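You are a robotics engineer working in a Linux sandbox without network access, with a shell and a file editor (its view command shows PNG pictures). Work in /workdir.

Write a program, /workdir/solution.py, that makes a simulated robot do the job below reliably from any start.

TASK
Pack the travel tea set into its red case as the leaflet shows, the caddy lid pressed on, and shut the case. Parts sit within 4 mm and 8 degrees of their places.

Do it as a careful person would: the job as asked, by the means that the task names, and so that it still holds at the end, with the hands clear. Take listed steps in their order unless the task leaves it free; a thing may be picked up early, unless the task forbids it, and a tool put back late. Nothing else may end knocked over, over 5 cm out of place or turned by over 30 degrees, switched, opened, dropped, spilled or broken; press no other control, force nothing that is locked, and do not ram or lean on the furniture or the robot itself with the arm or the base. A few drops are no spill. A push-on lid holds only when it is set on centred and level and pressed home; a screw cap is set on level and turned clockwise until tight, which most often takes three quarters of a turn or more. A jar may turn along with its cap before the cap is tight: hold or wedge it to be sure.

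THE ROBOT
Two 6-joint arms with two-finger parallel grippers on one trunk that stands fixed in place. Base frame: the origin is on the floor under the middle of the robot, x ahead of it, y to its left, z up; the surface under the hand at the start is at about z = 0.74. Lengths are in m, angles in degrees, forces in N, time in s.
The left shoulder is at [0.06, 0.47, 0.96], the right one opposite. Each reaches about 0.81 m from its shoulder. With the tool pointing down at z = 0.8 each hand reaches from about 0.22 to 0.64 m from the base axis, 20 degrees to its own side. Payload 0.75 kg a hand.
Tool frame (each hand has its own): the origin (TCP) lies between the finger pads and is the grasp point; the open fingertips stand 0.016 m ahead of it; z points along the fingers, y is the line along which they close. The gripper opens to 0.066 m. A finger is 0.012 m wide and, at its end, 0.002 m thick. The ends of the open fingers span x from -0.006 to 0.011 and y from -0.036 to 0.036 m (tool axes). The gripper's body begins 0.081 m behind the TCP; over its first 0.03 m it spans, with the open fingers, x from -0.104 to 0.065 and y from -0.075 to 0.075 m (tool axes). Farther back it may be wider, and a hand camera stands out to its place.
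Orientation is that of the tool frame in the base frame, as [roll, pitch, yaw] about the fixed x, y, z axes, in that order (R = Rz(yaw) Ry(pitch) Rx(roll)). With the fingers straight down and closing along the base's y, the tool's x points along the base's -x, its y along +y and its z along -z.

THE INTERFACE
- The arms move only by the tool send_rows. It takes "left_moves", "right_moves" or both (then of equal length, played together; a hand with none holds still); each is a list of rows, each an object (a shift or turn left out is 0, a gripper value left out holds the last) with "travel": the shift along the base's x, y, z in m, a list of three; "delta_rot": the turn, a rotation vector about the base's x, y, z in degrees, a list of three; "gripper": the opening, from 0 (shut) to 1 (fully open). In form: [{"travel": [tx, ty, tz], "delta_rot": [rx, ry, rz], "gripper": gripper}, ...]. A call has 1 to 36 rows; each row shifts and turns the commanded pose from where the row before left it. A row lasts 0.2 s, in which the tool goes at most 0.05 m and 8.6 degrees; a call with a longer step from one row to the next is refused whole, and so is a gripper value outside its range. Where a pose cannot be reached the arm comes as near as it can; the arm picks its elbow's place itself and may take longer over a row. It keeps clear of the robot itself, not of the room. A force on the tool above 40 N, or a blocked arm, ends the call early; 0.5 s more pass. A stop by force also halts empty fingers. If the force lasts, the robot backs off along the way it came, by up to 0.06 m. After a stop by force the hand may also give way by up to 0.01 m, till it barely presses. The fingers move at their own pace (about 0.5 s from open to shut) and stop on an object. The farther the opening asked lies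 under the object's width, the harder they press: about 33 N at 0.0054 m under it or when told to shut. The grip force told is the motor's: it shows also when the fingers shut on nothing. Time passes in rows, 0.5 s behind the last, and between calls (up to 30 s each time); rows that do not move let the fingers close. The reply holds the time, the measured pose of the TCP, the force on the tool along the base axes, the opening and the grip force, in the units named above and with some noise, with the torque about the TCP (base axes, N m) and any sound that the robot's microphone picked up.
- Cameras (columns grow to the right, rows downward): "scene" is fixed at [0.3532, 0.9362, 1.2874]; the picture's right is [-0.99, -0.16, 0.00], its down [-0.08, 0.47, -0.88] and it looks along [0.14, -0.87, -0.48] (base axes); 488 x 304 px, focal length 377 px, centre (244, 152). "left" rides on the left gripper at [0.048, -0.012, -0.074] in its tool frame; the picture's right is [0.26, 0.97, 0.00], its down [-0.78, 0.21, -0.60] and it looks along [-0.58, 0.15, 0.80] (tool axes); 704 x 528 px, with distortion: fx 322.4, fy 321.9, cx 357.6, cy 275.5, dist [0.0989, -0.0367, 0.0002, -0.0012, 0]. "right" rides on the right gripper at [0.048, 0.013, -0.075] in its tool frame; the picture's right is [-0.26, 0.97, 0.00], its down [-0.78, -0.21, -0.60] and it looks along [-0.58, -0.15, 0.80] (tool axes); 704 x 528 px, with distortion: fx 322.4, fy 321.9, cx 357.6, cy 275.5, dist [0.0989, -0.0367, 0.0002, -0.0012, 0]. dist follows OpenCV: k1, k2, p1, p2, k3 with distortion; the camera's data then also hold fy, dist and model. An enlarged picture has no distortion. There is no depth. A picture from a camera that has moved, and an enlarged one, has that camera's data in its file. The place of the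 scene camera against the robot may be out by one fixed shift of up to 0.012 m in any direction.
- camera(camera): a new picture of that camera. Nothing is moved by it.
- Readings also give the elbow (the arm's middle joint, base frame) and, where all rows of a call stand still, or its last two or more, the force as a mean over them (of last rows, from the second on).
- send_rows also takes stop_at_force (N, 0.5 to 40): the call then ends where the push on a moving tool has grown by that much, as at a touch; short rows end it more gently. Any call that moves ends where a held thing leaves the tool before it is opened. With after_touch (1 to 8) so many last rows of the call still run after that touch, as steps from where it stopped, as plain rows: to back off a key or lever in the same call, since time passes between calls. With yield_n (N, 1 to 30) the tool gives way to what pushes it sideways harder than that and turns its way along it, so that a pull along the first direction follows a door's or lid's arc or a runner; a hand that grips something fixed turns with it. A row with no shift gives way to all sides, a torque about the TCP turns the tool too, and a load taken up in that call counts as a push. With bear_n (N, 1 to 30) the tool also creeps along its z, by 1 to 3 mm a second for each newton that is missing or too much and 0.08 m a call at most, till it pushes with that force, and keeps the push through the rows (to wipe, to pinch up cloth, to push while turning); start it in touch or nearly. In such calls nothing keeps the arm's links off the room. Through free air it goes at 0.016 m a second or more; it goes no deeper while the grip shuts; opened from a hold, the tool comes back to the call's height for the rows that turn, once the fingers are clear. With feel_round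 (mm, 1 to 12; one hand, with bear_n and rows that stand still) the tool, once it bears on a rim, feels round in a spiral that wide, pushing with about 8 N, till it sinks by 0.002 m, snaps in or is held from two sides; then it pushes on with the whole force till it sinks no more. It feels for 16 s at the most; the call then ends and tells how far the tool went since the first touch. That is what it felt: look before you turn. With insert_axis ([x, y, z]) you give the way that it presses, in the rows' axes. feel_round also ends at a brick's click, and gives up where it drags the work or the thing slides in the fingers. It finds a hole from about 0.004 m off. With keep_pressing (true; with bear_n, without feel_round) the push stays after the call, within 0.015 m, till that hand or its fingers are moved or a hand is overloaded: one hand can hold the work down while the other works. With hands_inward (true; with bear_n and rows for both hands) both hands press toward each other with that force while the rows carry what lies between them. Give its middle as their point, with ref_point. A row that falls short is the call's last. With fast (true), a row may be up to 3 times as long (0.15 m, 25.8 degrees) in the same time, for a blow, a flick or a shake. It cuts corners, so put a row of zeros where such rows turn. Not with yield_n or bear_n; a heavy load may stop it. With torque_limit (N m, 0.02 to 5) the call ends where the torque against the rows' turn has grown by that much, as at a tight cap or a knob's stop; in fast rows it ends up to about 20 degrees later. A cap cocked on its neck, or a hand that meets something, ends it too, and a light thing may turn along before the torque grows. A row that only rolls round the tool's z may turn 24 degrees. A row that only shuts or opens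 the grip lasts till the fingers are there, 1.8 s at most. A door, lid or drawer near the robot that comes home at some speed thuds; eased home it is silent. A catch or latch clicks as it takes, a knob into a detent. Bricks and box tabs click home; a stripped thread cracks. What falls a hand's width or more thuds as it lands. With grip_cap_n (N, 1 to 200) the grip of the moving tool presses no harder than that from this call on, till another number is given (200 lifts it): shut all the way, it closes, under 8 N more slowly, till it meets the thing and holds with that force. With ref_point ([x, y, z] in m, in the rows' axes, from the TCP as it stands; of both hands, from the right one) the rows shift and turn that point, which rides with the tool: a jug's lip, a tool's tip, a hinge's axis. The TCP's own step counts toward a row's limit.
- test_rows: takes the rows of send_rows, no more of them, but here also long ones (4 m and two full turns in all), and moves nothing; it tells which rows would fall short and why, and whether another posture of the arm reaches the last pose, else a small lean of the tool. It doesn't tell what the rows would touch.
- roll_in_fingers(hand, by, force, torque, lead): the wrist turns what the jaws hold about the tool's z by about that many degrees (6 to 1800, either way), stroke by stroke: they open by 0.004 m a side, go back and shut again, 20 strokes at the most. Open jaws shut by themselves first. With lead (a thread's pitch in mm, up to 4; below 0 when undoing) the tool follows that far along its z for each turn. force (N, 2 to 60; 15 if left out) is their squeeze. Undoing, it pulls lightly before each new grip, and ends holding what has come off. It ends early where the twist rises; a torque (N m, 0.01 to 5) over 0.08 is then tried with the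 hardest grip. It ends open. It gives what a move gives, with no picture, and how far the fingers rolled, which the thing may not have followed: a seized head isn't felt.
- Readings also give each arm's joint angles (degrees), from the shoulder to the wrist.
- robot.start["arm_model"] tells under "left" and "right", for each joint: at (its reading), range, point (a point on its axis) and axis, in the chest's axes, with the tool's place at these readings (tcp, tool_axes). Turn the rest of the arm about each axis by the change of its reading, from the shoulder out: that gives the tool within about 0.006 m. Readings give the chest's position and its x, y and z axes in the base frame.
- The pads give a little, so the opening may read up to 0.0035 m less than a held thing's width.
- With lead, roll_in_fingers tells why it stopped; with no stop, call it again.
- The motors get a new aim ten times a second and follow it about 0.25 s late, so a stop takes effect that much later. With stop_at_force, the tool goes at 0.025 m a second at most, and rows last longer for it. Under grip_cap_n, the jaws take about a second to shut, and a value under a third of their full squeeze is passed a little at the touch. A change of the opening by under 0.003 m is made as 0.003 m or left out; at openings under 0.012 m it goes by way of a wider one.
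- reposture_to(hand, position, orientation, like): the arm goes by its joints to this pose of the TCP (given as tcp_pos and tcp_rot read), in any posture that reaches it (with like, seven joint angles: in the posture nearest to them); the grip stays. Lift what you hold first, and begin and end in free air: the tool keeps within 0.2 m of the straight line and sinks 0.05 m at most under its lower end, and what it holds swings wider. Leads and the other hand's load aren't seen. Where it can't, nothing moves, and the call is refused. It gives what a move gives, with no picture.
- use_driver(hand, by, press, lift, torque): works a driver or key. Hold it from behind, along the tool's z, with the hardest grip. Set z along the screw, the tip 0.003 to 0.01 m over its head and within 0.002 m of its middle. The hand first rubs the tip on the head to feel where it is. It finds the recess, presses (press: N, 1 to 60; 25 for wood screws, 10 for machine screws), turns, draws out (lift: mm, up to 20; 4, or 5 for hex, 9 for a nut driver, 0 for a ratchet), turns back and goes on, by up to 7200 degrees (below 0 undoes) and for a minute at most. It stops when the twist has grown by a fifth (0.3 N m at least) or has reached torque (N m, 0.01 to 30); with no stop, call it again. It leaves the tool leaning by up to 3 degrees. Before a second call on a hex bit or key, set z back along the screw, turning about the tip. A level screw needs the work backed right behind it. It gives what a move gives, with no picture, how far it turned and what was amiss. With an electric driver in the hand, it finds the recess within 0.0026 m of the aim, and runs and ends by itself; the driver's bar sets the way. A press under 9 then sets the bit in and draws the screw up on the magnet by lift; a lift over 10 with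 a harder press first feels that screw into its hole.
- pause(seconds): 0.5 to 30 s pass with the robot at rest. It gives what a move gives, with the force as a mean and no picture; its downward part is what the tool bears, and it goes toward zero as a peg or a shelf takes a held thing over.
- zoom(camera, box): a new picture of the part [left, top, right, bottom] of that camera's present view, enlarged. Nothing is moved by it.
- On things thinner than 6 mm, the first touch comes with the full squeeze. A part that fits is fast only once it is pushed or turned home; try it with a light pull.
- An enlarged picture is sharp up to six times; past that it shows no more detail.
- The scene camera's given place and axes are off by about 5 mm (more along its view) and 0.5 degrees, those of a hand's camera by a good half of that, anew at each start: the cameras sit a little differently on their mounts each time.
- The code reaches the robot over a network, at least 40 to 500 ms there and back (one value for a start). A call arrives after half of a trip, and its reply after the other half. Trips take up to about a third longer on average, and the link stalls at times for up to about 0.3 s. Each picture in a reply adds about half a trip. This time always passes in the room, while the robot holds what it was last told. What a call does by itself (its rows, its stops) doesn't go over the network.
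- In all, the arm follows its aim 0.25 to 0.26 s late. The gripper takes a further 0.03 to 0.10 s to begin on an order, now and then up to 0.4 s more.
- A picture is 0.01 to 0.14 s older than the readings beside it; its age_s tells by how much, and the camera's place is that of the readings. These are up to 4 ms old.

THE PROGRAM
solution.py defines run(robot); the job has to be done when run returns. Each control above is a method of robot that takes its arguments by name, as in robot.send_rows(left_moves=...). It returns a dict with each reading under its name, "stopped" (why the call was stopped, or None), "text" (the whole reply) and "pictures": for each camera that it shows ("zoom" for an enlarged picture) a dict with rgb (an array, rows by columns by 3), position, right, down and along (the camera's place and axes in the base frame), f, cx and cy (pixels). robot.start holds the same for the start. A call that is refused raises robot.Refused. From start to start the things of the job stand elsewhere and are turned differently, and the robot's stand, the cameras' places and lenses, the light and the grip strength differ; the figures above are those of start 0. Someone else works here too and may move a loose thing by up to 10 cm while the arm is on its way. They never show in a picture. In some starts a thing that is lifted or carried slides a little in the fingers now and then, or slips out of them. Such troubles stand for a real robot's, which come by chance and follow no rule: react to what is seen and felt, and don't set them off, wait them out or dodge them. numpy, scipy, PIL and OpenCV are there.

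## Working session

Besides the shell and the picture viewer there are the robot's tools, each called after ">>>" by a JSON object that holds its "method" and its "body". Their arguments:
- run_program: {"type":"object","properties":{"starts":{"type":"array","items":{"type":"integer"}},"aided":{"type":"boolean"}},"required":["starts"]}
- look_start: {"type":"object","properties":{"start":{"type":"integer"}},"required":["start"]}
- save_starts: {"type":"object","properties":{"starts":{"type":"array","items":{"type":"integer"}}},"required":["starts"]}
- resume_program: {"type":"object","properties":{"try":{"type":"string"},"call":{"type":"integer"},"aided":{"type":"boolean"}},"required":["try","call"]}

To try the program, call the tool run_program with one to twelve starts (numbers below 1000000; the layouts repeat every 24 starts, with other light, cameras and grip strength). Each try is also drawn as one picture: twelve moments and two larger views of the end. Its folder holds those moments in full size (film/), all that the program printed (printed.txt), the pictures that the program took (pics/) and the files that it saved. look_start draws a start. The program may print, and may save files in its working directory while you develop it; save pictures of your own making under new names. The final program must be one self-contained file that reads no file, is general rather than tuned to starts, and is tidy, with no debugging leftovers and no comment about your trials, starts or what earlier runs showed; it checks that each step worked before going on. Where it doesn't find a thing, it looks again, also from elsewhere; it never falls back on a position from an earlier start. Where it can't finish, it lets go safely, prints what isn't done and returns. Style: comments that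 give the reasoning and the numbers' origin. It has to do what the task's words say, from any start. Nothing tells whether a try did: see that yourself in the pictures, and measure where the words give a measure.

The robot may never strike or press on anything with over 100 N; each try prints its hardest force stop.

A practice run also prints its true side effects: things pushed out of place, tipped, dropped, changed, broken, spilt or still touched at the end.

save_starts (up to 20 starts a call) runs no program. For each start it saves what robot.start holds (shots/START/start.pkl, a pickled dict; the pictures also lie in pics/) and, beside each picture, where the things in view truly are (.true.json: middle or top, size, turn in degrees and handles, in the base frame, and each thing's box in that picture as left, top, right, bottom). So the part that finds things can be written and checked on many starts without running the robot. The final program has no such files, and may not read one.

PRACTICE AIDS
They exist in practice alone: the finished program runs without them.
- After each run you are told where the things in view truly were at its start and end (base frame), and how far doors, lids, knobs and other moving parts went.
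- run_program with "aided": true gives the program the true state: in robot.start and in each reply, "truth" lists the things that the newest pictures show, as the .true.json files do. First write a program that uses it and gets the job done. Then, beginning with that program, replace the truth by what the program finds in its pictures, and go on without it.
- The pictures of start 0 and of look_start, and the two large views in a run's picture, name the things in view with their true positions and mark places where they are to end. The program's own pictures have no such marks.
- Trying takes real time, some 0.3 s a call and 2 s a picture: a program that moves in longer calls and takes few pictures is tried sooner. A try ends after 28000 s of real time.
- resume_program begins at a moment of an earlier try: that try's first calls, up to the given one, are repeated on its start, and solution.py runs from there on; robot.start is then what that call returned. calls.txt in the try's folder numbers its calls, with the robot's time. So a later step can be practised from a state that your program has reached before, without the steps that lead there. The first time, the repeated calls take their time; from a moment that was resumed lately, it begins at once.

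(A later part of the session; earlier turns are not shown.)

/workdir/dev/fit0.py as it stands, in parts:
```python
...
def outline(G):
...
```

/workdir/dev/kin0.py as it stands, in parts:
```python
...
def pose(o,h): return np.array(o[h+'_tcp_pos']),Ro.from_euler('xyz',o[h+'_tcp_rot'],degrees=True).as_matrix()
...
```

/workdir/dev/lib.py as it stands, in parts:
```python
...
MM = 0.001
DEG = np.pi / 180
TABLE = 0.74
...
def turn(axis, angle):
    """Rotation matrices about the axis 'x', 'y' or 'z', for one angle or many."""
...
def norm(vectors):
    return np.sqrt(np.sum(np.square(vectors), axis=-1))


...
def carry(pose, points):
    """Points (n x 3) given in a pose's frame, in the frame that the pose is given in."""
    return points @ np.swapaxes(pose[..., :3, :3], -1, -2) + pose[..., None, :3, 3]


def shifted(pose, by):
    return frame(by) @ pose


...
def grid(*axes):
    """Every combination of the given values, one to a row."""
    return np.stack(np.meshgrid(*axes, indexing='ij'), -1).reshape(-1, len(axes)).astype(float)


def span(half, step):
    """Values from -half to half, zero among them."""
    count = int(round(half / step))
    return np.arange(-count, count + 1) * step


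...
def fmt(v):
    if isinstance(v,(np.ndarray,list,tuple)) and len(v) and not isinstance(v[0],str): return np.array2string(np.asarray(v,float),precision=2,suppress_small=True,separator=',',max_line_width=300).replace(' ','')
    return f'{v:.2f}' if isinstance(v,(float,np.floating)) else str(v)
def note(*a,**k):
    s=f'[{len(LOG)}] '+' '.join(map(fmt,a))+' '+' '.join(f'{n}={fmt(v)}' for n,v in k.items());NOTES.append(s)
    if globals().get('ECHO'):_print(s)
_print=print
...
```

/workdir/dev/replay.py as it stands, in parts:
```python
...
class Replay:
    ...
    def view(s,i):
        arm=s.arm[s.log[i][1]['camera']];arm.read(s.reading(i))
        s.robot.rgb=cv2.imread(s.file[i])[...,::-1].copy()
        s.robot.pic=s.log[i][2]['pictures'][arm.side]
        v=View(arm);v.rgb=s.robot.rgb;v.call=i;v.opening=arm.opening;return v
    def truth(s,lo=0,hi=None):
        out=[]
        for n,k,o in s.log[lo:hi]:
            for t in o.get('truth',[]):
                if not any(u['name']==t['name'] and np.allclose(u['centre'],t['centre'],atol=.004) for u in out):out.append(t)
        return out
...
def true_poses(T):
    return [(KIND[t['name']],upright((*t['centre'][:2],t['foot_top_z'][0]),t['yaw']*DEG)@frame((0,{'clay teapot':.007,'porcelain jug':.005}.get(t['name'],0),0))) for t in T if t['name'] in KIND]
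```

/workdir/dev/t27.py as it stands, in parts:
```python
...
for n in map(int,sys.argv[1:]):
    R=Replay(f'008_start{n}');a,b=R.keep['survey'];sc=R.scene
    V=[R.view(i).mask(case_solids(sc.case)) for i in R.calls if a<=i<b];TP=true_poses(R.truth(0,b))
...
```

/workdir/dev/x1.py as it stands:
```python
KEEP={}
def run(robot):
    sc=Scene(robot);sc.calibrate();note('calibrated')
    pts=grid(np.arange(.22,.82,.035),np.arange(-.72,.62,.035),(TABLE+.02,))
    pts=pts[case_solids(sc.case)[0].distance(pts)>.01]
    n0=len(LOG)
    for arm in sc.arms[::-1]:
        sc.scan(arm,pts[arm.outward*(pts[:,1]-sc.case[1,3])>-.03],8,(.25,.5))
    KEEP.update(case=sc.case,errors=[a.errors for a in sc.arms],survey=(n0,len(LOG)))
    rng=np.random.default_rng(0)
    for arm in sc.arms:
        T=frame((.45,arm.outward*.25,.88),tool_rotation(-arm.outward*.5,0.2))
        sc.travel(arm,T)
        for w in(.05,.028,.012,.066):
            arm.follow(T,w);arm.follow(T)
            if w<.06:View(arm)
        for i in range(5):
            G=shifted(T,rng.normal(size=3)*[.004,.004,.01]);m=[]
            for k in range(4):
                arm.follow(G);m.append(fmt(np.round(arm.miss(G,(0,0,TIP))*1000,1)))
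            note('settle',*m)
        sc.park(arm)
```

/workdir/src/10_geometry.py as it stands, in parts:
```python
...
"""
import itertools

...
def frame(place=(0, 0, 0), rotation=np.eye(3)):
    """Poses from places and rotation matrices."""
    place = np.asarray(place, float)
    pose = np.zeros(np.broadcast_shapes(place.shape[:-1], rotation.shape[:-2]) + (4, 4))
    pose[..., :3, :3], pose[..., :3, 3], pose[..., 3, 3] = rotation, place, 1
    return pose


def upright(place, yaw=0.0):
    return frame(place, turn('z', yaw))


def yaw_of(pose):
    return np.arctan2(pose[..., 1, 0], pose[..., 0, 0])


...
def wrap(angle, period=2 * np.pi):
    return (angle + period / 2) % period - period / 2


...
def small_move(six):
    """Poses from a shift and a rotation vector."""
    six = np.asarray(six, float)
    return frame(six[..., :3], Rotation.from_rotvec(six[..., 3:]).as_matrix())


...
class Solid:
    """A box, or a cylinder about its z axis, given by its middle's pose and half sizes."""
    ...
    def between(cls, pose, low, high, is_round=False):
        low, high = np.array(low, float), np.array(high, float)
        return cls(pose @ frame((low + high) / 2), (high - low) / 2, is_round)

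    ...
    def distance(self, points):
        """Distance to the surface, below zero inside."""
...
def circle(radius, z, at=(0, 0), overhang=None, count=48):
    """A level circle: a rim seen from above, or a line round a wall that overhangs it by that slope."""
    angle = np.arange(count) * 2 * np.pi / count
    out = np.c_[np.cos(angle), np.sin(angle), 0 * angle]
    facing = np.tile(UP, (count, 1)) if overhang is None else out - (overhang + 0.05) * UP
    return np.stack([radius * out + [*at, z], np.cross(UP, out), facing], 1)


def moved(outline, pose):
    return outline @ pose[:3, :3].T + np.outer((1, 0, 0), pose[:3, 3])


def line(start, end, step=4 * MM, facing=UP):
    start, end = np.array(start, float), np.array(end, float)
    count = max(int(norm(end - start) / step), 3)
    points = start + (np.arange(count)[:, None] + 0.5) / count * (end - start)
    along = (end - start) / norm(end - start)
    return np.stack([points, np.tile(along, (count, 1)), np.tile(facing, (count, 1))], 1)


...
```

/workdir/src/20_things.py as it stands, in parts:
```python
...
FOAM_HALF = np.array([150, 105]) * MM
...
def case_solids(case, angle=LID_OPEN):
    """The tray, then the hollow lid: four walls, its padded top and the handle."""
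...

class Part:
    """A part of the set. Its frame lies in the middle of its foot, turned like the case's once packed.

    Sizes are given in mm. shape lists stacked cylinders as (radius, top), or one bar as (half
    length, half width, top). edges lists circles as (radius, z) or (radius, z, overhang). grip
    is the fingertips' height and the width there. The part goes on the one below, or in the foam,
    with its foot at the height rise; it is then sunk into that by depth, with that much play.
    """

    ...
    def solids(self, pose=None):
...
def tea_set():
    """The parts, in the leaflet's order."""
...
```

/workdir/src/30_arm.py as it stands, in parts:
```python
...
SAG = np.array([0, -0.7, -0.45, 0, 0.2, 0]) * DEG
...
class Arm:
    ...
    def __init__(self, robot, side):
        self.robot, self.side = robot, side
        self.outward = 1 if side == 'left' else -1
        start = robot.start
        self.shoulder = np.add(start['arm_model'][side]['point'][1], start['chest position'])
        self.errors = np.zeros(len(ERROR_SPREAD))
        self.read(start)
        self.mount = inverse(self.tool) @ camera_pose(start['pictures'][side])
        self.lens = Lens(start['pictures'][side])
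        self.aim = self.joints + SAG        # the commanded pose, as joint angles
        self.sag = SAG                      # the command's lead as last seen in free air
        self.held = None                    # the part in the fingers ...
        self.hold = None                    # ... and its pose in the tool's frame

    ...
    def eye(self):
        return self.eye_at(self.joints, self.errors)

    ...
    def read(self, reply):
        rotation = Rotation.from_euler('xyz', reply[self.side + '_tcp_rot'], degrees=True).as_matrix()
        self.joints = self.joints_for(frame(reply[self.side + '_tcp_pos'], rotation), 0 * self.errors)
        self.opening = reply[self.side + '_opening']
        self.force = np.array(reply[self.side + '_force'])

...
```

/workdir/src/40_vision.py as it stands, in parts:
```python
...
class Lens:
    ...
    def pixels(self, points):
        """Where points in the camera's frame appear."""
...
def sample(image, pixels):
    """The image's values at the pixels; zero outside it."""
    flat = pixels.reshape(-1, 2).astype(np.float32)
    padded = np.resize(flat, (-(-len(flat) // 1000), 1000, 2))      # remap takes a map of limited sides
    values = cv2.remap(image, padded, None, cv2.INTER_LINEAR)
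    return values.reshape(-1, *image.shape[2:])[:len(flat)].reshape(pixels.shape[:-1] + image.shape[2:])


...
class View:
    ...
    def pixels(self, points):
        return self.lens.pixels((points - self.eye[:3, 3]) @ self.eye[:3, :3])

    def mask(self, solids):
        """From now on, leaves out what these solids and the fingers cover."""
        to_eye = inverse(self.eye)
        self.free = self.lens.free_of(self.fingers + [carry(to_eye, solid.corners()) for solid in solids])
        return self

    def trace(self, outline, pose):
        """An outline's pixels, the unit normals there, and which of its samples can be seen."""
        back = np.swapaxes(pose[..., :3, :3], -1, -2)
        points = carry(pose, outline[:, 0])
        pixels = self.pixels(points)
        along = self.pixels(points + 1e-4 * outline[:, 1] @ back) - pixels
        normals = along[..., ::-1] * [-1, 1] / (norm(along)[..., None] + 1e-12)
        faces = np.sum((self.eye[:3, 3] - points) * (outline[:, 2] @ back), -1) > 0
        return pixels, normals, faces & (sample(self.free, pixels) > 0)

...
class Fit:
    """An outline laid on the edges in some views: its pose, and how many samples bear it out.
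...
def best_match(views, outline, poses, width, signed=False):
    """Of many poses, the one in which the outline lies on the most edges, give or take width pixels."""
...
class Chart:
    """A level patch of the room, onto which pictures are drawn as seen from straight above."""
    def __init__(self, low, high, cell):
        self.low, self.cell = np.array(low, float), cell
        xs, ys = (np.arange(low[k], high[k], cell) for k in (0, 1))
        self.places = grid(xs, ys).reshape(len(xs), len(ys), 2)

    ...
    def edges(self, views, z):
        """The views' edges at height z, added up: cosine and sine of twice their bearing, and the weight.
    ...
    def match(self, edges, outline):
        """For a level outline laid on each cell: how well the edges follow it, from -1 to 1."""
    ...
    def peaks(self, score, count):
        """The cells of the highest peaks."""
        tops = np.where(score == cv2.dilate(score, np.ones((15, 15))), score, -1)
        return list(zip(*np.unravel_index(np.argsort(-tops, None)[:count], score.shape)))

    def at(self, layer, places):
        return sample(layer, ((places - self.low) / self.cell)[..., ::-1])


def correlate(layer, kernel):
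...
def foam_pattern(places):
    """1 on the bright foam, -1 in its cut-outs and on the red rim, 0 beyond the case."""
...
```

```bash
cd /workdir/dev && cat > t28.py <<'EOF'
from replay import *
import sys,plot
np.set_printoptions(precision=2,suppress=True,linewidth=200)
P={p.kind:p for p in tea_set()};rows=[];DB=[]
g=grid(span(.14,.007),span(.098,.007));fp=np.c_[g,0*g[:,0]][foam_pattern(g)>0]
for n in (0,5,14,15,16,17):
    R=Replay(f'008_start{n}');a,b=R.keep['survey'];sc=R.scene
    A=[R.view(i) for i in R.calls if i<b];white={}
    for s in('left','right'):
        white[s]=np.median(np.concatenate([np.log(sample(v.image,px)[sample(v.free,px)>0]) for v in A if v.arm.side==s and v.call<a for px in [v.pixels(carry(sc.case,fp))]]),0)
    V=[v.mask(case_solids(sc.case)) for v in A if v.call>=a];TP=true_poses(R.truth(0,b));got=[]
    for k,T in TP:
        p=P[k];poses=np.array([shifted(T,(x,y,0)) for x,y in grid(span(.018,.002),span(.018,.002))])
        f=Fit(V,p.outline,best_match(V,p.outline[::2],poses,1.5),[.01,.01,1e-3,1e-4,1e-4,.05],(3,2,1.5));got.append(f.pose)
        pts=carry(f.pose,grid(span(.7,.14),span(.7,.14),(.5,.7,.9))*[p.radius,p.shape[:,-2].max(),p.shape[p.shape[:,0].argmax(),-1]])
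        c=np.concatenate([np.log(sample(v.image,px)[sample(v.free,px)>0])-white[v.arm.side] for v in V for px in [v.pixels(pts)]])
        rows.append((k,n,np.median(c[:,0]-c[:,1]),np.median(c[:,2]-c[:,1]),np.median(c[:,1]),f.share,(f.pose[2,3]-TABLE)/MM));DB.append((n,k,f.pose))
    X=np.array([t[:2,3] for _,t in TP]);Y=np.array(got)[:,:2,3]
    r=least_squares(lambda x:np.ravel((X-[0,0])@turn('z',x[2])[:2,:2].T+x[:2]-Y),[0,0,0]);lib._print(n,r.x/[MM,MM,DEG],norm(r.fun.reshape(-1,2))/MM)
pickle.dump(DB,open('DB8.pkl','wb'))
for k in P:
    v=np.array([r[2:] for r in rows if r[0]==k]);lib._print(f'{k:11}',v.min(0),v.max(0),v.mean(0))
EOF
python3 t28.py
```

```text
0 [-7.35 -1.34 -0.02] [1.04 0.72 1.02 1.71 0.49 0.76 1.49 2.43 1.55 1.86 1.34 1.7  0.98 2.4 ]
5 [-4.54 -0.26  0.28] [1.91 0.75 0.77 0.76 0.41 1.11 0.42 1.27 0.87 2.24 0.96 0.64 0.16 0.13]
14 [-2.45  1.67  0.18] [0.92 1.36 2.07 2.33 0.46 1.42 1.73 1.32 1.15 1.86 2.05 1.37 1.31 0.83]
15 [-7.92  0.73  0.05] [0.81 0.53 0.86 0.85 0.58 0.46 0.38 0.32 0.15 1.56 1.9  0.81 0.5  0.15]
16 [ 6.61  3.01 -1.02] [1.83 0.29 0.61 1.13 0.72 0.67 0.51 1.75 1.55 0.69 0.11 0.27 1.38 2.33]
17 [ 0.51 -0.92  0.12] [1.3  0.57 2.13 1.92 0.64 0.72 1.36 0.44 0.42 2.54 0.84 2.16 2.11 2.19]
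tongs       [ 0.1  -0.26 -0.84  0.59 -1.99] [ 0.21 -0.08 -0.57  0.72  2.12] [ 0.12 -0.15 -0.73  0.65 -0.38]
scoop       [ 0.14 -0.34 -0.86  0.45 -1.55] [ 0.18 -0.27 -0.33  0.73  1.74] [ 0.15 -0.3  -0.6   0.6  -0.52]
teapot      [ 0.3  -0.05 -2.36  0.41  0.35] [ 0.38  0.03 -1.26  0.6   2.17] [ 0.34 -0.01 -1.59  0.5   1.12]
basket      [-0.06  0.14 -0.8   0.49 -0.42] [ 0.02  0.17 -0.45  0.82  0.99] [-0.05  0.17 -0.65  0.67  0.21]
teapot lid  [ 0.22 -0.   -1.34  0.46 -2.31] [ 0.32  0.09 -0.65  0.78  1.81] [ 0.25  0.05 -0.91  0.66  0.42]
jug         [-0.04  0.09 -0.77  0.42 -1.08] [ 0.03  0.11 -0.45  0.66  1.1 ] [-0.03  0.1  -0.64  0.52  0.08]
strainer    [ 0.14 -0.51 -1.07  0.44 -2.33] [ 0.27 -0.32 -0.81  0.69  0.56] [ 0.18 -0.39 -0.91  0.54 -0.75]
caddy       [-0.3  -0.01 -1.47  0.43  0.13] [-0.18  0.05 -1.12  0.63  2.61] [-0.24  0.02 -1.31  0.54  1.23]
stopper     [-0.06  0.16 -0.16  0.5   1.61] [0.02 0.17 0.19 0.75 4.61] [-0.04  0.17 -0.    0.65  2.48]
caddy lid   [-0.27 -0.05 -0.96  0.62 -1.09] [-0.1   0.02 -0.51  0.93  2.04] [-0.17 -0.01 -0.68  0.76  0.88]
cup         [-0.28 -0.03 -0.98  0.4  -1.78] [-0.16  0.06 -0.5   0.68  1.17] [-0.24  0.02 -0.72  0.52 -0.49]
```

```bash
cd /workdir/dev && python3 - <<'EOF'
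p='/workdir/src/20_things.py';s=open(p).read()
s=s.replace('''class Part:''','''# Each part's hue: the logarithms of red and of blue over green, with the foam taken as white.
HUES = {'tongs': (0.13, -0.2), 'scoop': (0.15, -0.3), 'teapot': (0.34, 0), 'basket': (-0.04, 0.16),
        'teapot lid': (0.27, 0.05), 'jug': (-0.02, 0.1), 'strainer': (0.18, -0.39), 'caddy': (-0.24, 0.02),
        'stopper': (-0.03, 0.17), 'caddy lid': (-0.19, -0.01), 'cup': (-0.23, 0.02)}

# The leaflet leans back from its frame's x axis: half its width, and its upper edge's y and z.
LEAFLET = np.array([210, 188, 263]) * MM


def leaflet_solid(pose):
    """The sheet with 1 cm to spare, and the room behind it."""
    sheet = pose @ frame((0, 0, 0), turn('x', np.arctan2(LEAFLET[2], LEAFLET[1])))
    return Solid.between(sheet, (-LEAFLET[0] - 0.01, -0.01, -0.15), (LEAFLET[0] + 0.01, norm(LEAFLET[1:]) + 0.01, 0.005))


class Part:''')
open(p,'w').write(s)
p='/workdir/src/40_vision.py';s=open(p).read()
s=s.replace('''    def trace(self, outline, pose):''','''    def colours(self, points):
        """The logarithms of the colours at those of the points that can be seen."""
        pixels = self.pixels(points)
        return np.log(sample(self.image, pixels)[sample(self.free, pixels) > 0])

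    def trace(self, outline, pose):''')
s=s.replace("""    def at(self, layer, places):
        return sample(layer, ((places - self.low) / self.cell)[..., ::-1])

""","").replace("score.shape)))\n\n\ndef corr","score.shape)))\n\n\ndef corr")
s=s.replace("        self.low, self.cell = np.array(low, float), cell\n","        self.cell = cell\n")
open(p,'w').write(s)
p='/workdir/src/30_arm.py';s=open(p).read()
s=s.replace("""        self.aim = self.joints + SAG ""","""        self.white = np.zeros(3)            # the logarithms of the foam's colour in this camera
        self.aim = self.joints + SAG """)
open(p,'w').write(s)
EOF
cat > ../src/50_finding.py <<'EOF'


def foam_colour(view, case):
    places = grid(span(FOAM_HALF[0], 0.01), span(FOAM_HALF[1], 0.01), (0,))
    return np.median(view.colours(carry(case, places[foam_pattern(places[:, :2]) > 0])), 0)


# ---------------------------------------------------------------- finding the leaflet and the parts

STANDING = [0.01, 0.01, 1 * MM, 0.1 * DEG, 0.1 * DEG, 5 * DEG]     # the spread of a thing on a known level


def search_leaflet(views):
    """The leaflet's pose, by its lower and upper edge, or None. It faces the robot, more or less."""
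    corners = np.array([(-1, 0, 0), (1, 0, 0), (1, 1, 1), (-1, 1, 1)]) * LEAFLET
    sides = [line(corners[k - 1], corners[k]) for k in range(4)]
    chart = Chart((0.4, -1.0), (1.25, 1.0), 4 * MM)
    levels = [(chart.edges(views, TABLE + side[0, 0, 2]), side) for side in sides[1::2]]
    guesses = []
    for yaw in span(45, 1.5) * DEG - np.pi / 2:
        score = np.minimum(*(chart.match(edges, moved(side, upright((0, 0, 0), yaw))) for edges, side in levels))
        guesses.append((score.max(), yaw, *chart.places.reshape(-1, 2)[score.argmax()]))
    score, yaw, x, y = max(guesses)
    outline = np.concatenate(sides)[::2]
    slid = upright((x, y, TABLE), yaw) @ frame(grid(span(0.15, 2 * MM), (0,), (0,)))
    fit = Fit(views, outline, best_match(views, outline, slid, 2), STANDING, (6, 4, 3))
    note('leaflet', score, fit.share, fit.pose[:3, 3] / MM, yaw_of(fit.pose) / DEG)  #DEV
    return fit.pose if score > 0.12 else None


def off_colour(views, part, pose):
    """How far the hue seen at that pose is from the part's."""
    widest = part.shape[part.shape[:, 0].argmax()]
    points = carry(pose, grid(span(0.7, 0.14), span(0.7, 0.14), (0.5, 0.7, 0.9)) * widest[[0, -2, -1]])
    colours = np.concatenate([view.colours(points) - view.arm.white for view in views])
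    if len(colours) == 0:
        return 1.0
    return norm(np.median(colours[:, ::2] - colours[:, 1:2], 0) - HUES[part.kind])


def search_parts(views, parts, chart, floor=TABLE):
    """Poses in which such parts may stand on that floor, as (score, kind, pose), the likeliest first."""
    edges_at = functools.cache(lambda z: chart.edges(views, floor + z))
    finds = []
    for part in {part.kind: part for part in parts}.values():
        if part.is_bar:
            top, yaws = part.outline[part.outline[:, 0, 2] >= part.height], np.arange(0, 180, 3) * DEG
            scores = np.array([chart.match(edges_at(part.height), moved(top, upright((0, 0, 0), yaw))) for yaw in yaws])
        else:
            yaws = [0.0]
            scores = np.average([[chart.match(edges_at(z), circle(radius, 0, count=128))] for radius, z in part.rims],
                                0, [radius for radius, _ in part.rims])
        for i, j in chart.peaks(scores.max(0), 14):
            pose = upright((*chart.places[i, j], floor), yaws[scores[:, i, j].argmax()])
            # Gloss shifts a hue by up to 0.1; those of different stuffs lie 0.2 or more apart.
            finds.append((scores[:, i, j].max() - 2 * max(off_colour(views, part, pose) - 0.08, 0), part.kind, pose))
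    return sorted((find for find in finds if find[0] > 0.2), key=lambda find: -find[0])


def fit_standing(views, part, guess, reach=6 * MM, sunk=0.0):
    """Fits a part that stands upright within reach of the guess, turned any way. Its foot may be sunk."""
    outline = part.outline[part.outline[:, 0, 2] >= sunk]
    width = np.clip(1.5 * MM * views[0].lens.focal[0] / min(norm(view.eye[:3, 3] - guess[:3, 3]) for view in views), 1, 4)
    shifts = span(reach, 1.5 * MM)
    if part.is_bar:
        across = small_move(grid((0,), shifts, (0,), (0,), (0,), span(6, 1.5) * DEG))
        guess = Fit(views, outline, best_match(views, outline, guess @ across, width), STANDING).pose
        # Only the ends tell how far along the bar lies, and which way round.
        along = small_move(grid(span(4 * reach, MM), (0,), (0,), (0,), (0,), (0, np.pi)))
        guess = best_match(views, outline[np.abs(outline[:, 1, 0]) < 0.5], guess @ along, 1.5)
    else:
        guess = best_match(views, outline[::2], guess @ frame(grid(shifts, shifts, (0,))), width)
    if part.spout is not None:
        guess = Fit(views, outline, guess, STANDING, (width + 1, 2)).pose
        guess = best_match(views, part.spout, guess @ upright((0, 0, 0), np.arange(0, 360, 2) * DEG), 1.5)
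        outline = np.r_[outline, part.spout]
    return Fit(views, outline, guess, STANDING, (width + 1, 2, 2))
EOF
sed -i 's/^import itertools/import functools/' ../src/10_geometry.py; ./build.py x1.py
cat > t29.py <<'EOF'
from replay import *
import sys
lib.ECHO=1
for n in map(int,sys.argv[1:]):
    R=Replay(f'008_start{n}');a,b=R.keep['survey'];sc=R.scene
    A=[R.view(i).mask(case_solids(sc.case)[1:]) for i in R.calls if i<b]
    for arm in sc.arms:arm.white=np.median([foam_colour(v,sc.case) for v in A if v.arm is arm and v.call<a][-8:],0)
    V=[v for v in A if v.call>=a];T=R.truth(0,b);TP=true_poses(T);t0=time.time()
    L=search_leaflet(A)
    for t in T:
        if t['name']=='leaflet':lib._print('   true',fmt((upright(t['centre'],t['yaw']*DEG)@frame((0,-.0965,0)))[:2,3]/MM),t['yaw'],t['size'],time.time()-t0)
    parts=tea_set();out=[]
    for score,kind,pose in search_parts(V,parts,Chart((.18,-.75),(.88,.7),1.5*MM)):
        free=[p for p in parts if p.kind==kind and p.pose is None]
        if any(s.distance(pose[:3,3]+[0,0,.01])<.015 for p in parts if p.pose is not None for s in p.solids()):continue
        if not free:
            if score>.25:out.append(f'[extra {kind} {score:.2f}]')
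            continue
        f=fit_standing(V,free[0],pose);p=free[0];p.pose=f.pose
        d,k,y=min((norm(q[:2,3]-p.pose[:2,3]),k,yaw_of(q)) for k,q in TP)
        out.append(f'{kind}{"" if k==kind else "!!!"+k} {score:.2f} {d/MM:.0f}'+(f' y{wrap(y-yaw_of(p.pose),p.period)/DEG:.0f}' if p.period else '')+',')
    lib._print(n,*out,[p.name for p in parts if p.pose is None],round(time.time()-t0))
EOF
(python3 t29.py 0 5 14 > o1.txt 2>&1 & python3 t29.py 15 16 17 > o2.txt 2>&1; wait); cat o1.txt o2.txt | grep -v Warn
```

```text
1180 lines
  return _methods._mean(a, axis=axis, dtype=dtype,
  ret = um.true_divide(
[0] leaflet 0.31 0.25 [410.01,591.06,740.34] -92.57 
   true [741.63,319.95] -87.0 [0.42, 0.193, 0.265] 2.747657299041748
0 basket 0.74 7, cup 0.72 9, strainer 0.71 6, cup 0.71 8, jug 0.70 7 y0, cup 0.66 9, caddy 0.64 7, cup 0.64 9, teapot 0.63 7 y0, caddy lid 0.59 7, stopper 0.54 7, scoop 0.47 7 y0, tongs 0.38 7 y-1, teapot lid 0.29 6, [extra jug 0.26] [extra basket 0.25] [] 19
[0] leaflet 0.35 0.13 [415.92,-88.75,740.18] -94.05 
   true [663.27,393.41] -101.0 [0.42, 0.193, 0.265] 2.319812536239624
5 basket 0.80 6, strainer 0.76 4, cup 0.72 4, caddy lid 0.70 4, cup 0.70 8, jug 0.70 5 y-1, cup 0.66 4, scoop 0.64 3 y-0, tongs 0.63 6 y-1, stopper 0.63 7, caddy 0.61 5, teapot 0.58 3 y2, cup 0.48 7, teapot lid 0.44 3, [extra cup 0.25] [] 17
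[0] leaflet 0.41 0.17 [471.55,-177.93,737.67] -92.79 
   true [653.56,383.37] -92.0 [0.42, 0.193, 0.265] 2.344097137451172
14 cup 0.71 5, basket 0.69 4, strainer 0.66 5, caddy lid 0.66 4, jug 0.66 5 y1, cup 0.65 3, cup 0.65 5, cup 0.65 3, caddy 0.65 4, scoop 0.61 4 y0, stopper 0.56 4, teapot 0.56 5 y3, tongs 0.43 4 y0, teapot lid 0.41 5, [] 17
  return _methods._mean(a, axis=axis, dtype=dtype,
  ret = um.true_divide(
[0] leaflet 0.30 0.13 [439.03,-419.73,739.48] -92.66 
   true [642.5,335.] -90.0 [0.42, 0.193, 0.265] 2.7254931926727295
15 basket 0.75 8, jug 0.75 9 y0, cup 0.72 8, caddy lid 0.68 7, caddy 0.66 8, strainer 0.65 10, cup 0.65 8, cup 0.64 9, stopper 0.63 8, teapot 0.63 7 y1, cup 0.63 9, scoop 0.57 7 y0, tongs 0.55 7 y0, teapot lid 0.46 7, [] 19
[0] leaflet 0.31 0.18 [467.66,291.28,740.28] -89.86 
   true [697.74,315.27] -86.0 [0.42, 0.193, 0.265] 2.382009983062744
16 strainer 0.74 4, basket 0.71 14, cup 0.70 3, cup 0.67 11, cup 0.64 14, jug 0.63 12 y1, stopper 0.63 15, teapot 0.62 6 y5, caddy 0.61 13, scoop 0.59 3 y1, cup 0.57 10, tongs 0.42 15 y1, [extra cup 0.41] caddy lid 0.40 11, teapot lid 0.37 6, [] 16
[0] leaflet 0.39 0.13 [553.95,-509.78,739.86] -89.26 
   true [790.51,303.68] -91.0 [0.42, 0.193, 0.265] 2.490654230117798
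17 cup 0.73 4, cup 0.69 2, jug 0.69 2 y-4, cup 0.68 1, cup 0.64 1, basket 0.55 0, teapot 0.54 2 y1, caddy lid 0.54 4, scoop 0.50 2 y-1, caddy 0.49 1, tongs 0.42 2 y1, stopper 0.40 0, teapot lid 0.38 3, strainer 0.36 2, [extra tongs 0.27] [] 18
```

```bash
cd /workdir && ls -la . src dev runs && cat src/10_geometry.py
```

```text
.:
total 96
drwxr-xr-x  8 agent agent  4096 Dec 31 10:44 .
drwxr-xr-x 22 root  root   4096 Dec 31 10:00 ..
drwxr-xr-x  2 agent agent  4096 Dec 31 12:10 dev
drwxr-xr-x  2 agent agent  4096 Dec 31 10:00 pics
drwxr-xr-x 21 agent agent  4096 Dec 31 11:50 runs
drwxr-xr-x 26 agent agent  4096 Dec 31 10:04 shots
-rw-r--r--  1 agent agent 60517 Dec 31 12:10 solution.py
drwxr-xr-x  2 agent agent  4096 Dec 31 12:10 src
drwxr-xr-x  3 agent agent  4096 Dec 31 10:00 start0

dev:
total 147952
drwxr-xr-x 2 agent agent     4096 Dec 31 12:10 .
drwxr-xr-x 8 agent agent     4096 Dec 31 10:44 ..
-rw-r--r-- 1 agent agent    14144 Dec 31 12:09 DB8.pkl
-rw-r--r-- 1 agent agent     1881 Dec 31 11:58 E8.pkl
-rw-r--r-- 1 agent agent 36407159 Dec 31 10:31 P.pkl
-rw-r--r-- 1 agent agent    38348 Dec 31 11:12 S8.pkl
-rw-r--r-- 1 agent agent  2302412 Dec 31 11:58 S8b.pkl
-rw-r--r-- 1 agent agent 99571076 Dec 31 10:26 V.pkl
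-rwxr-xr-x 1 agent agent      594 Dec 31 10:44 build.py
-rw-r--r-- 1 agent agent     1259 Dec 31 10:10 cam.py
-rw-r--r-- 1 agent agent     1657 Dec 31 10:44 devhead.py
-rw-r--r-- 1 agent agent     4558 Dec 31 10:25 fit0.py
-rw-r--r-- 1 agent agent     2020 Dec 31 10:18 kin0.py
-rw-r--r-- 1 agent agent    64556 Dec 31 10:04 lay0.png
-rw-r--r-- 1 agent agent    66074 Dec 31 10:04 lay1.png
-rw-r--r-- 1 agent agent     1889 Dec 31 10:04 layouts.py
-rw-r--r-- 1 agent agent  2334822 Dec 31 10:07 leaf.png
-rw-r--r-- 1 agent agent    59523 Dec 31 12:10 lib.py
-rw-r--r-- 1 agent agent   724396 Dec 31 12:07 m.png
-rw-r--r-- 1 agent agent  2121555 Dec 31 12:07 m2.png
-rw-r--r-- 1 agent agent      852 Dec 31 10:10 mont.py
-rw-r--r-- 1 agent agent     1509 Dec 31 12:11 o1.txt
-rw-r--r-- 1 agent agent     1499 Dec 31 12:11 o2.txt
-rw-r--r-- 1 agent agent  1911323 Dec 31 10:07 parts.png
-rw-r--r-- 1 agent agent      892 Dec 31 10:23 plot.py
-rw-r--r-- 1 agent agent     2439 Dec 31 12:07 replay.py
-rw-r--r-- 1 agent agent  2819591 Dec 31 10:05 sc0.png
-rw-r--r-- 1 agent agent  2838487 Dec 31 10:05 sc1.png
-rw-r--r-- 1 agent agent      529 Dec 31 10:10 t1.py
-rw-r--r-- 1 agent agent     1805 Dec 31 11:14 t10.py
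-rw-r--r-- 1 agent agent     2816 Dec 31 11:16 t11.py
-rw-r--r-- 1 agent agent      732 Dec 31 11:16 t12.py
-rw-r--r-- 1 agent agent      531 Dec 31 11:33 t13.py
-rw-r--r-- 1 agent agent      367 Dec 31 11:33 t14.py
-rw-r--r-- 1 agent agent      315 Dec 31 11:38 t15.py
-rw-r--r-- 1 agent agent      730 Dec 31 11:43 t16.py
-rw-r--r-- 1 agent agent      858 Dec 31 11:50 t17.py
-rw-r--r-- 1 agent agent      580 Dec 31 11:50 t18.py
-rw-r--r-- 1 agent agent     1282 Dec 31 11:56 t19.py
-rw-r--r-- 1 agent agent     1042 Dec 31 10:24 t2.py
-rw-r--r-- 1 agent agent     1569 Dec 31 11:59 t20.py
-rw-r--r-- 1 agent agent      807 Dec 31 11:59 t21.py
-rw-r--r-- 1 agent agent     1606 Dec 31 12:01 t22.py
-rw-r--r-- 1 agent agent     1464 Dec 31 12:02 t23.py
-rw-r--r-- 1 agent agent     1000 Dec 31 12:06 t24.py
-rw-r--r-- 1 agent agent      158 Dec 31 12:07 t25.py
-rw-r--r-- 1 agent agent      838 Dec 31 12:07 t26.py
-rw-r--r-- 1 agent agent     1209 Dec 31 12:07 t27.py
-rw-r--r-- 1 agent agent     1687 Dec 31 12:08 t28.py
-rw-r--r-- 1 agent agent     1390 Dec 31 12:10 t29.py
-rw-r--r-- 1 agent agent     2438 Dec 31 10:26 t3.py
-rw-r--r-- 1 agent agent      326 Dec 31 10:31 t4.py
-rw-r--r-- 1 agent agent     2427 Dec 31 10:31 t5.py
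-rw-r--r-- 1 agent agent     3539 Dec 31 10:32 t6.py
-rw-r--r-- 1 agent agent     2118 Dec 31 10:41 t7.py
-rw-r--r-- 1 agent agent     1029 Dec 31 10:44 t8.py
-rw-r--r-- 1 agent agent      941 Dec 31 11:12 t9.py
-rw-r--r-- 1 agent agent      948 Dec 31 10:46 x1.py
-rw-r--r-- 1 agent agent      774 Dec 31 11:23 x2.py
-rw-r--r-- 1 agent agent      700 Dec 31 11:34 x3.py
-rw-r--r-- 1 agent agent      793 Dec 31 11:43 x4.py
-rw-r--r-- 1 agent agent      760 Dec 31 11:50 x5.py

runs:
total 84
drwxr-xr-x 21 agent agent 4096 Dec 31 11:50 .
drwxr-xr-x  8 agent agent 4096 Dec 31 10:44 ..
drwxr-xr-x  3 agent agent 4096 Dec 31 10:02 002_start1
drwxr-xr-x  4 agent agent 4096 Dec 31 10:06 004_start8
drwxr-xr-x  4 agent agent 4096 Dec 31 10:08 005_start0
drwxr-xr-x  4 agent agent 4096 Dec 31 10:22 006_start3
drwxr-xr-x  4 agent agent 4096 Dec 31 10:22 006_start4
drwxr-xr-x  4 agent agent 4096 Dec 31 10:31 007_start3
drwxr-xr-x  4 agent agent 4096 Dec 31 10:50 008_start0
drwxr-xr-x  4 agent agent 4096 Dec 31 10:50 008_start14
drwxr-xr-x  4 agent agent 4096 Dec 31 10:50 008_start15
drwxr-xr-x  4 agent agent 4096 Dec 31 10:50 008_start16
drwxr-xr-x  4 agent agent 4096 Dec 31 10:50 008_start17
drwxr-xr-x  4 agent agent 4096 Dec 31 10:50 008_start5
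drwxr-xr-x  4 agent agent 4096 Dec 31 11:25 009_start0
drwxr-xr-x  4 agent agent 4096 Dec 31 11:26 009_start17
drwxr-xr-x  4 agent agent 4096 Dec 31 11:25 009_start5
drwxr-xr-x  4 agent agent 4096 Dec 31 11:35 010_start0
drwxr-xr-x  4 agent agent 4096 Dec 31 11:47 011_start0
drwxr-xr-x  4 agent agent 4096 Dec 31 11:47 011_start17
drwxr-xr-x  4 agent agent 4096 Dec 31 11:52 012_start0

src:
total 80
drwxr-xr-x 2 agent agent  4096 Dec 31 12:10 .
drwxr-xr-x 8 agent agent  4096 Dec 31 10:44 ..
-rw-r--r-- 1 agent agent  6385 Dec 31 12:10 10_geometry.py
-rw-r--r-- 1 agent agent  8764 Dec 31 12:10 20_things.py
-rw-r--r-- 1 agent agent 11147 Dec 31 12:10 30_arm.py
-rw-r--r-- 1 agent agent 12945 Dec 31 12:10 40_vision.py
-rw-r--r-- 1 agent agent  4475 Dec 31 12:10 50_finding.py
-rw-r--r-- 1 agent agent 14150 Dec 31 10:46 60_scene.py
"""Packs the travel tea set into its case in the leaflet's order and shuts the case.

The arms' readings are several degrees off, while the seats leave about 1 mm of
play. So each arm first calibrates itself on the case's foam, whose cut-outs make
a good target. Parts are found by their colour and their rims, and each is seen
again just before it is gripped, in the fingers above its seat, and once released.

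Lengths are in m and angles in radians. A pose is a 4 x 4 matrix in the base frame.
"""
import functools

import cv2
import numpy as np
from scipy.optimize import least_squares
from scipy.spatial.transform import Rotation

MM = 0.001
DEG = np.pi / 180
TABLE = 0.74
UP = np.array([0.0, 0.0, 1.0])


class Trouble(Exception):
    """A step did not work; the caller looks again and decides how to go on."""


# ---------------------------------------------------------------- poses

def turn(axis, angle):
    """Rotation matrices about the axis 'x', 'y' or 'z', for one angle or many."""
    angle = np.asarray(angle, float)
    k = 'xyz'.index(axis)
    i, j = (k + 1) % 3, (k + 2) % 3
    matrix = np.zeros(angle.shape + (3, 3))
    matrix[..., k, k] = 1
    matrix[..., i, i] = matrix[..., j, j] = np.cos(angle)
    matrix[..., j, i] = np.sin(angle)
    matrix[..., i, j] = -np.sin(angle)
    return matrix


def frame(place=(0, 0, 0), rotation=np.eye(3)):
    """Poses from places and rotation matrices."""
    place = np.asarray(place, float)
    pose = np.zeros(np.broadcast_shapes(place.shape[:-1], rotation.shape[:-2]) + (4, 4))
    pose[..., :3, :3], pose[..., :3, 3], pose[..., 3, 3] = rotation, place, 1
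    return pose


def upright(place, yaw=0.0):
    return frame(place, turn('z', yaw))


def yaw_of(pose):
    return np.arctan2(pose[..., 1, 0], pose[..., 0, 0])


def tilt_of(pose):
    return np.arccos(np.clip(pose[2, 2], -1, 1))


def wrap(angle, period=2 * np.pi):
    return (angle + period / 2) % period - period / 2


def norm(vectors):
    return np.sqrt(np.sum(np.square(vectors), axis=-1))


def inverse(pose):
    back = np.swapaxes(pose[..., :3, :3], -1, -2)
    return frame(-(back @ pose[..., :3, 3:])[..., 0], back)


def carry(pose, points):
    """Points (n x 3) given in a pose's frame, in the frame that the pose is given in."""
    return points @ np.swapaxes(pose[..., :3, :3], -1, -2) + pose[..., None, :3, 3]


def shifted(pose, by):
    return frame(by) @ pose


def small_move(six):
    """Poses from a shift and a rotation vector."""
    six = np.asarray(six, float)
    return frame(six[..., :3], Rotation.from_rotvec(six[..., 3:]).as_matrix())


def as_six(pose):
    return np.concatenate([pose[..., :3, 3], Rotation.from_matrix(pose[..., :3, :3]).as_rotvec()], -1)


def grid(*axes):
    """Every combination of the given values, one to a row."""
    return np.stack(np.meshgrid(*axes, indexing='ij'), -1).reshape(-1, len(axes)).astype(float)


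def span(half, step):
    """Values from -half to half, zero among them."""
    count = int(round(half / step))
    return np.arange(-count, count + 1) * step


# ---------------------------------------------------------------- solids

class Solid:
    """A box, or a cylinder about its z axis, given by its middle's pose and half sizes."""

    def __init__(self, pose, half, is_round=False):
        self.pose, self.half, self.is_round = pose, np.asarray(half, float), is_round

    @classmethod
    def between(cls, pose, low, high, is_round=False):
        low, high = np.array(low, float), np.array(high, float)
        return cls(pose @ frame((low + high) / 2), (high - low) / 2, is_round)

    def local(self, points):
        return (points - self.pose[:3, 3]) @ self.pose[:3, :3]

    def distance(self, points):
        """Distance to the surface, below zero inside."""
        inner = np.abs(self.local(points))
        if self.is_round:
            over = [np.hypot(inner[..., 0], inner[..., 1]) - self.half[0], inner[..., 2] - self.half[2]]
        else:
            over = [inner[..., k] - self.half[k] for k in range(3)]
        return np.sqrt(sum(np.maximum(o, 0) ** 2 for o in over)) + np.minimum(np.maximum.reduce(over), 0)

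    def corners(self):
        if not self.is_round:
            return carry(self.pose, grid((-1, 1), (-1, 1), (-1, 1)) * self.half)
        angle, side = grid(np.arange(16) * np.pi / 8, (-1, 1)).T
        return carry(self.pose, np.c_[np.cos(angle), np.sin(angle), side] * self.half)

    def hides(self, eye, points):
        """Whether the solid's box stands between the eye and each point."""
        start = self.local(eye)
        way = self.local(points) - start + 1e-9
        first, second = (-self.half - start) / way, (self.half - start) / way
        enter, leave = np.minimum(first, second).max(-1), np.maximum(first, second).min(-1)
        return (enter < leave) & (enter < 1) & (leave > 0)


# An outline is an array of edge samples: n x (point, direction along the edge, facing) x 3.
# An edge is only looked for from the side that it faces.

def circle(radius, z, at=(0, 0), overhang=None, count=48):
    """A level circle: a rim seen from above, or a line round a wall that overhangs it by that slope."""
    angle = np.arange(count) * 2 * np.pi / count
    out = np.c_[np.cos(angle), np.sin(angle), 0 * angle]
    facing = np.tile(UP, (count, 1)) if overhang is None else out - (overhang + 0.05) * UP
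    return np.stack([radius * out + [*at, z], np.cross(UP, out), facing], 1)


def moved(outline, pose):
    return outline @ pose[:3, :3].T + np.outer((1, 0, 0), pose[:3, 3])


def line(start, end, step=4 * MM, facing=UP):
    start, end = np.array(start, float), np.array(end, float)
    count = max(int(norm(end - start) / step), 3)
    points = start + (np.arange(count)[:, None] + 0.5) / count * (end - start)
    along = (end - start) / norm(end - start)
    return np.stack([points, np.tile(along, (count, 1)), np.tile(facing, (count, 1))], 1)


def rectangle(at, half, z, step, trim):
    """A level rectangle, run anticlockwise like a circle, without its corners."""
    signs = np.array([(-1, -1), (1, -1), (1, 1), (-1, 1), (-1, -1)])
    corners = np.c_[np.array(at) + signs * half, np.full(5, z)]
    sides = []
    for start, end in zip(corners, corners[1:]):
        cut = trim * (end - start) / norm(end - start)
        sides.append(line(start + cut, end - cut, step))
    return np.concatenate(sides)
```

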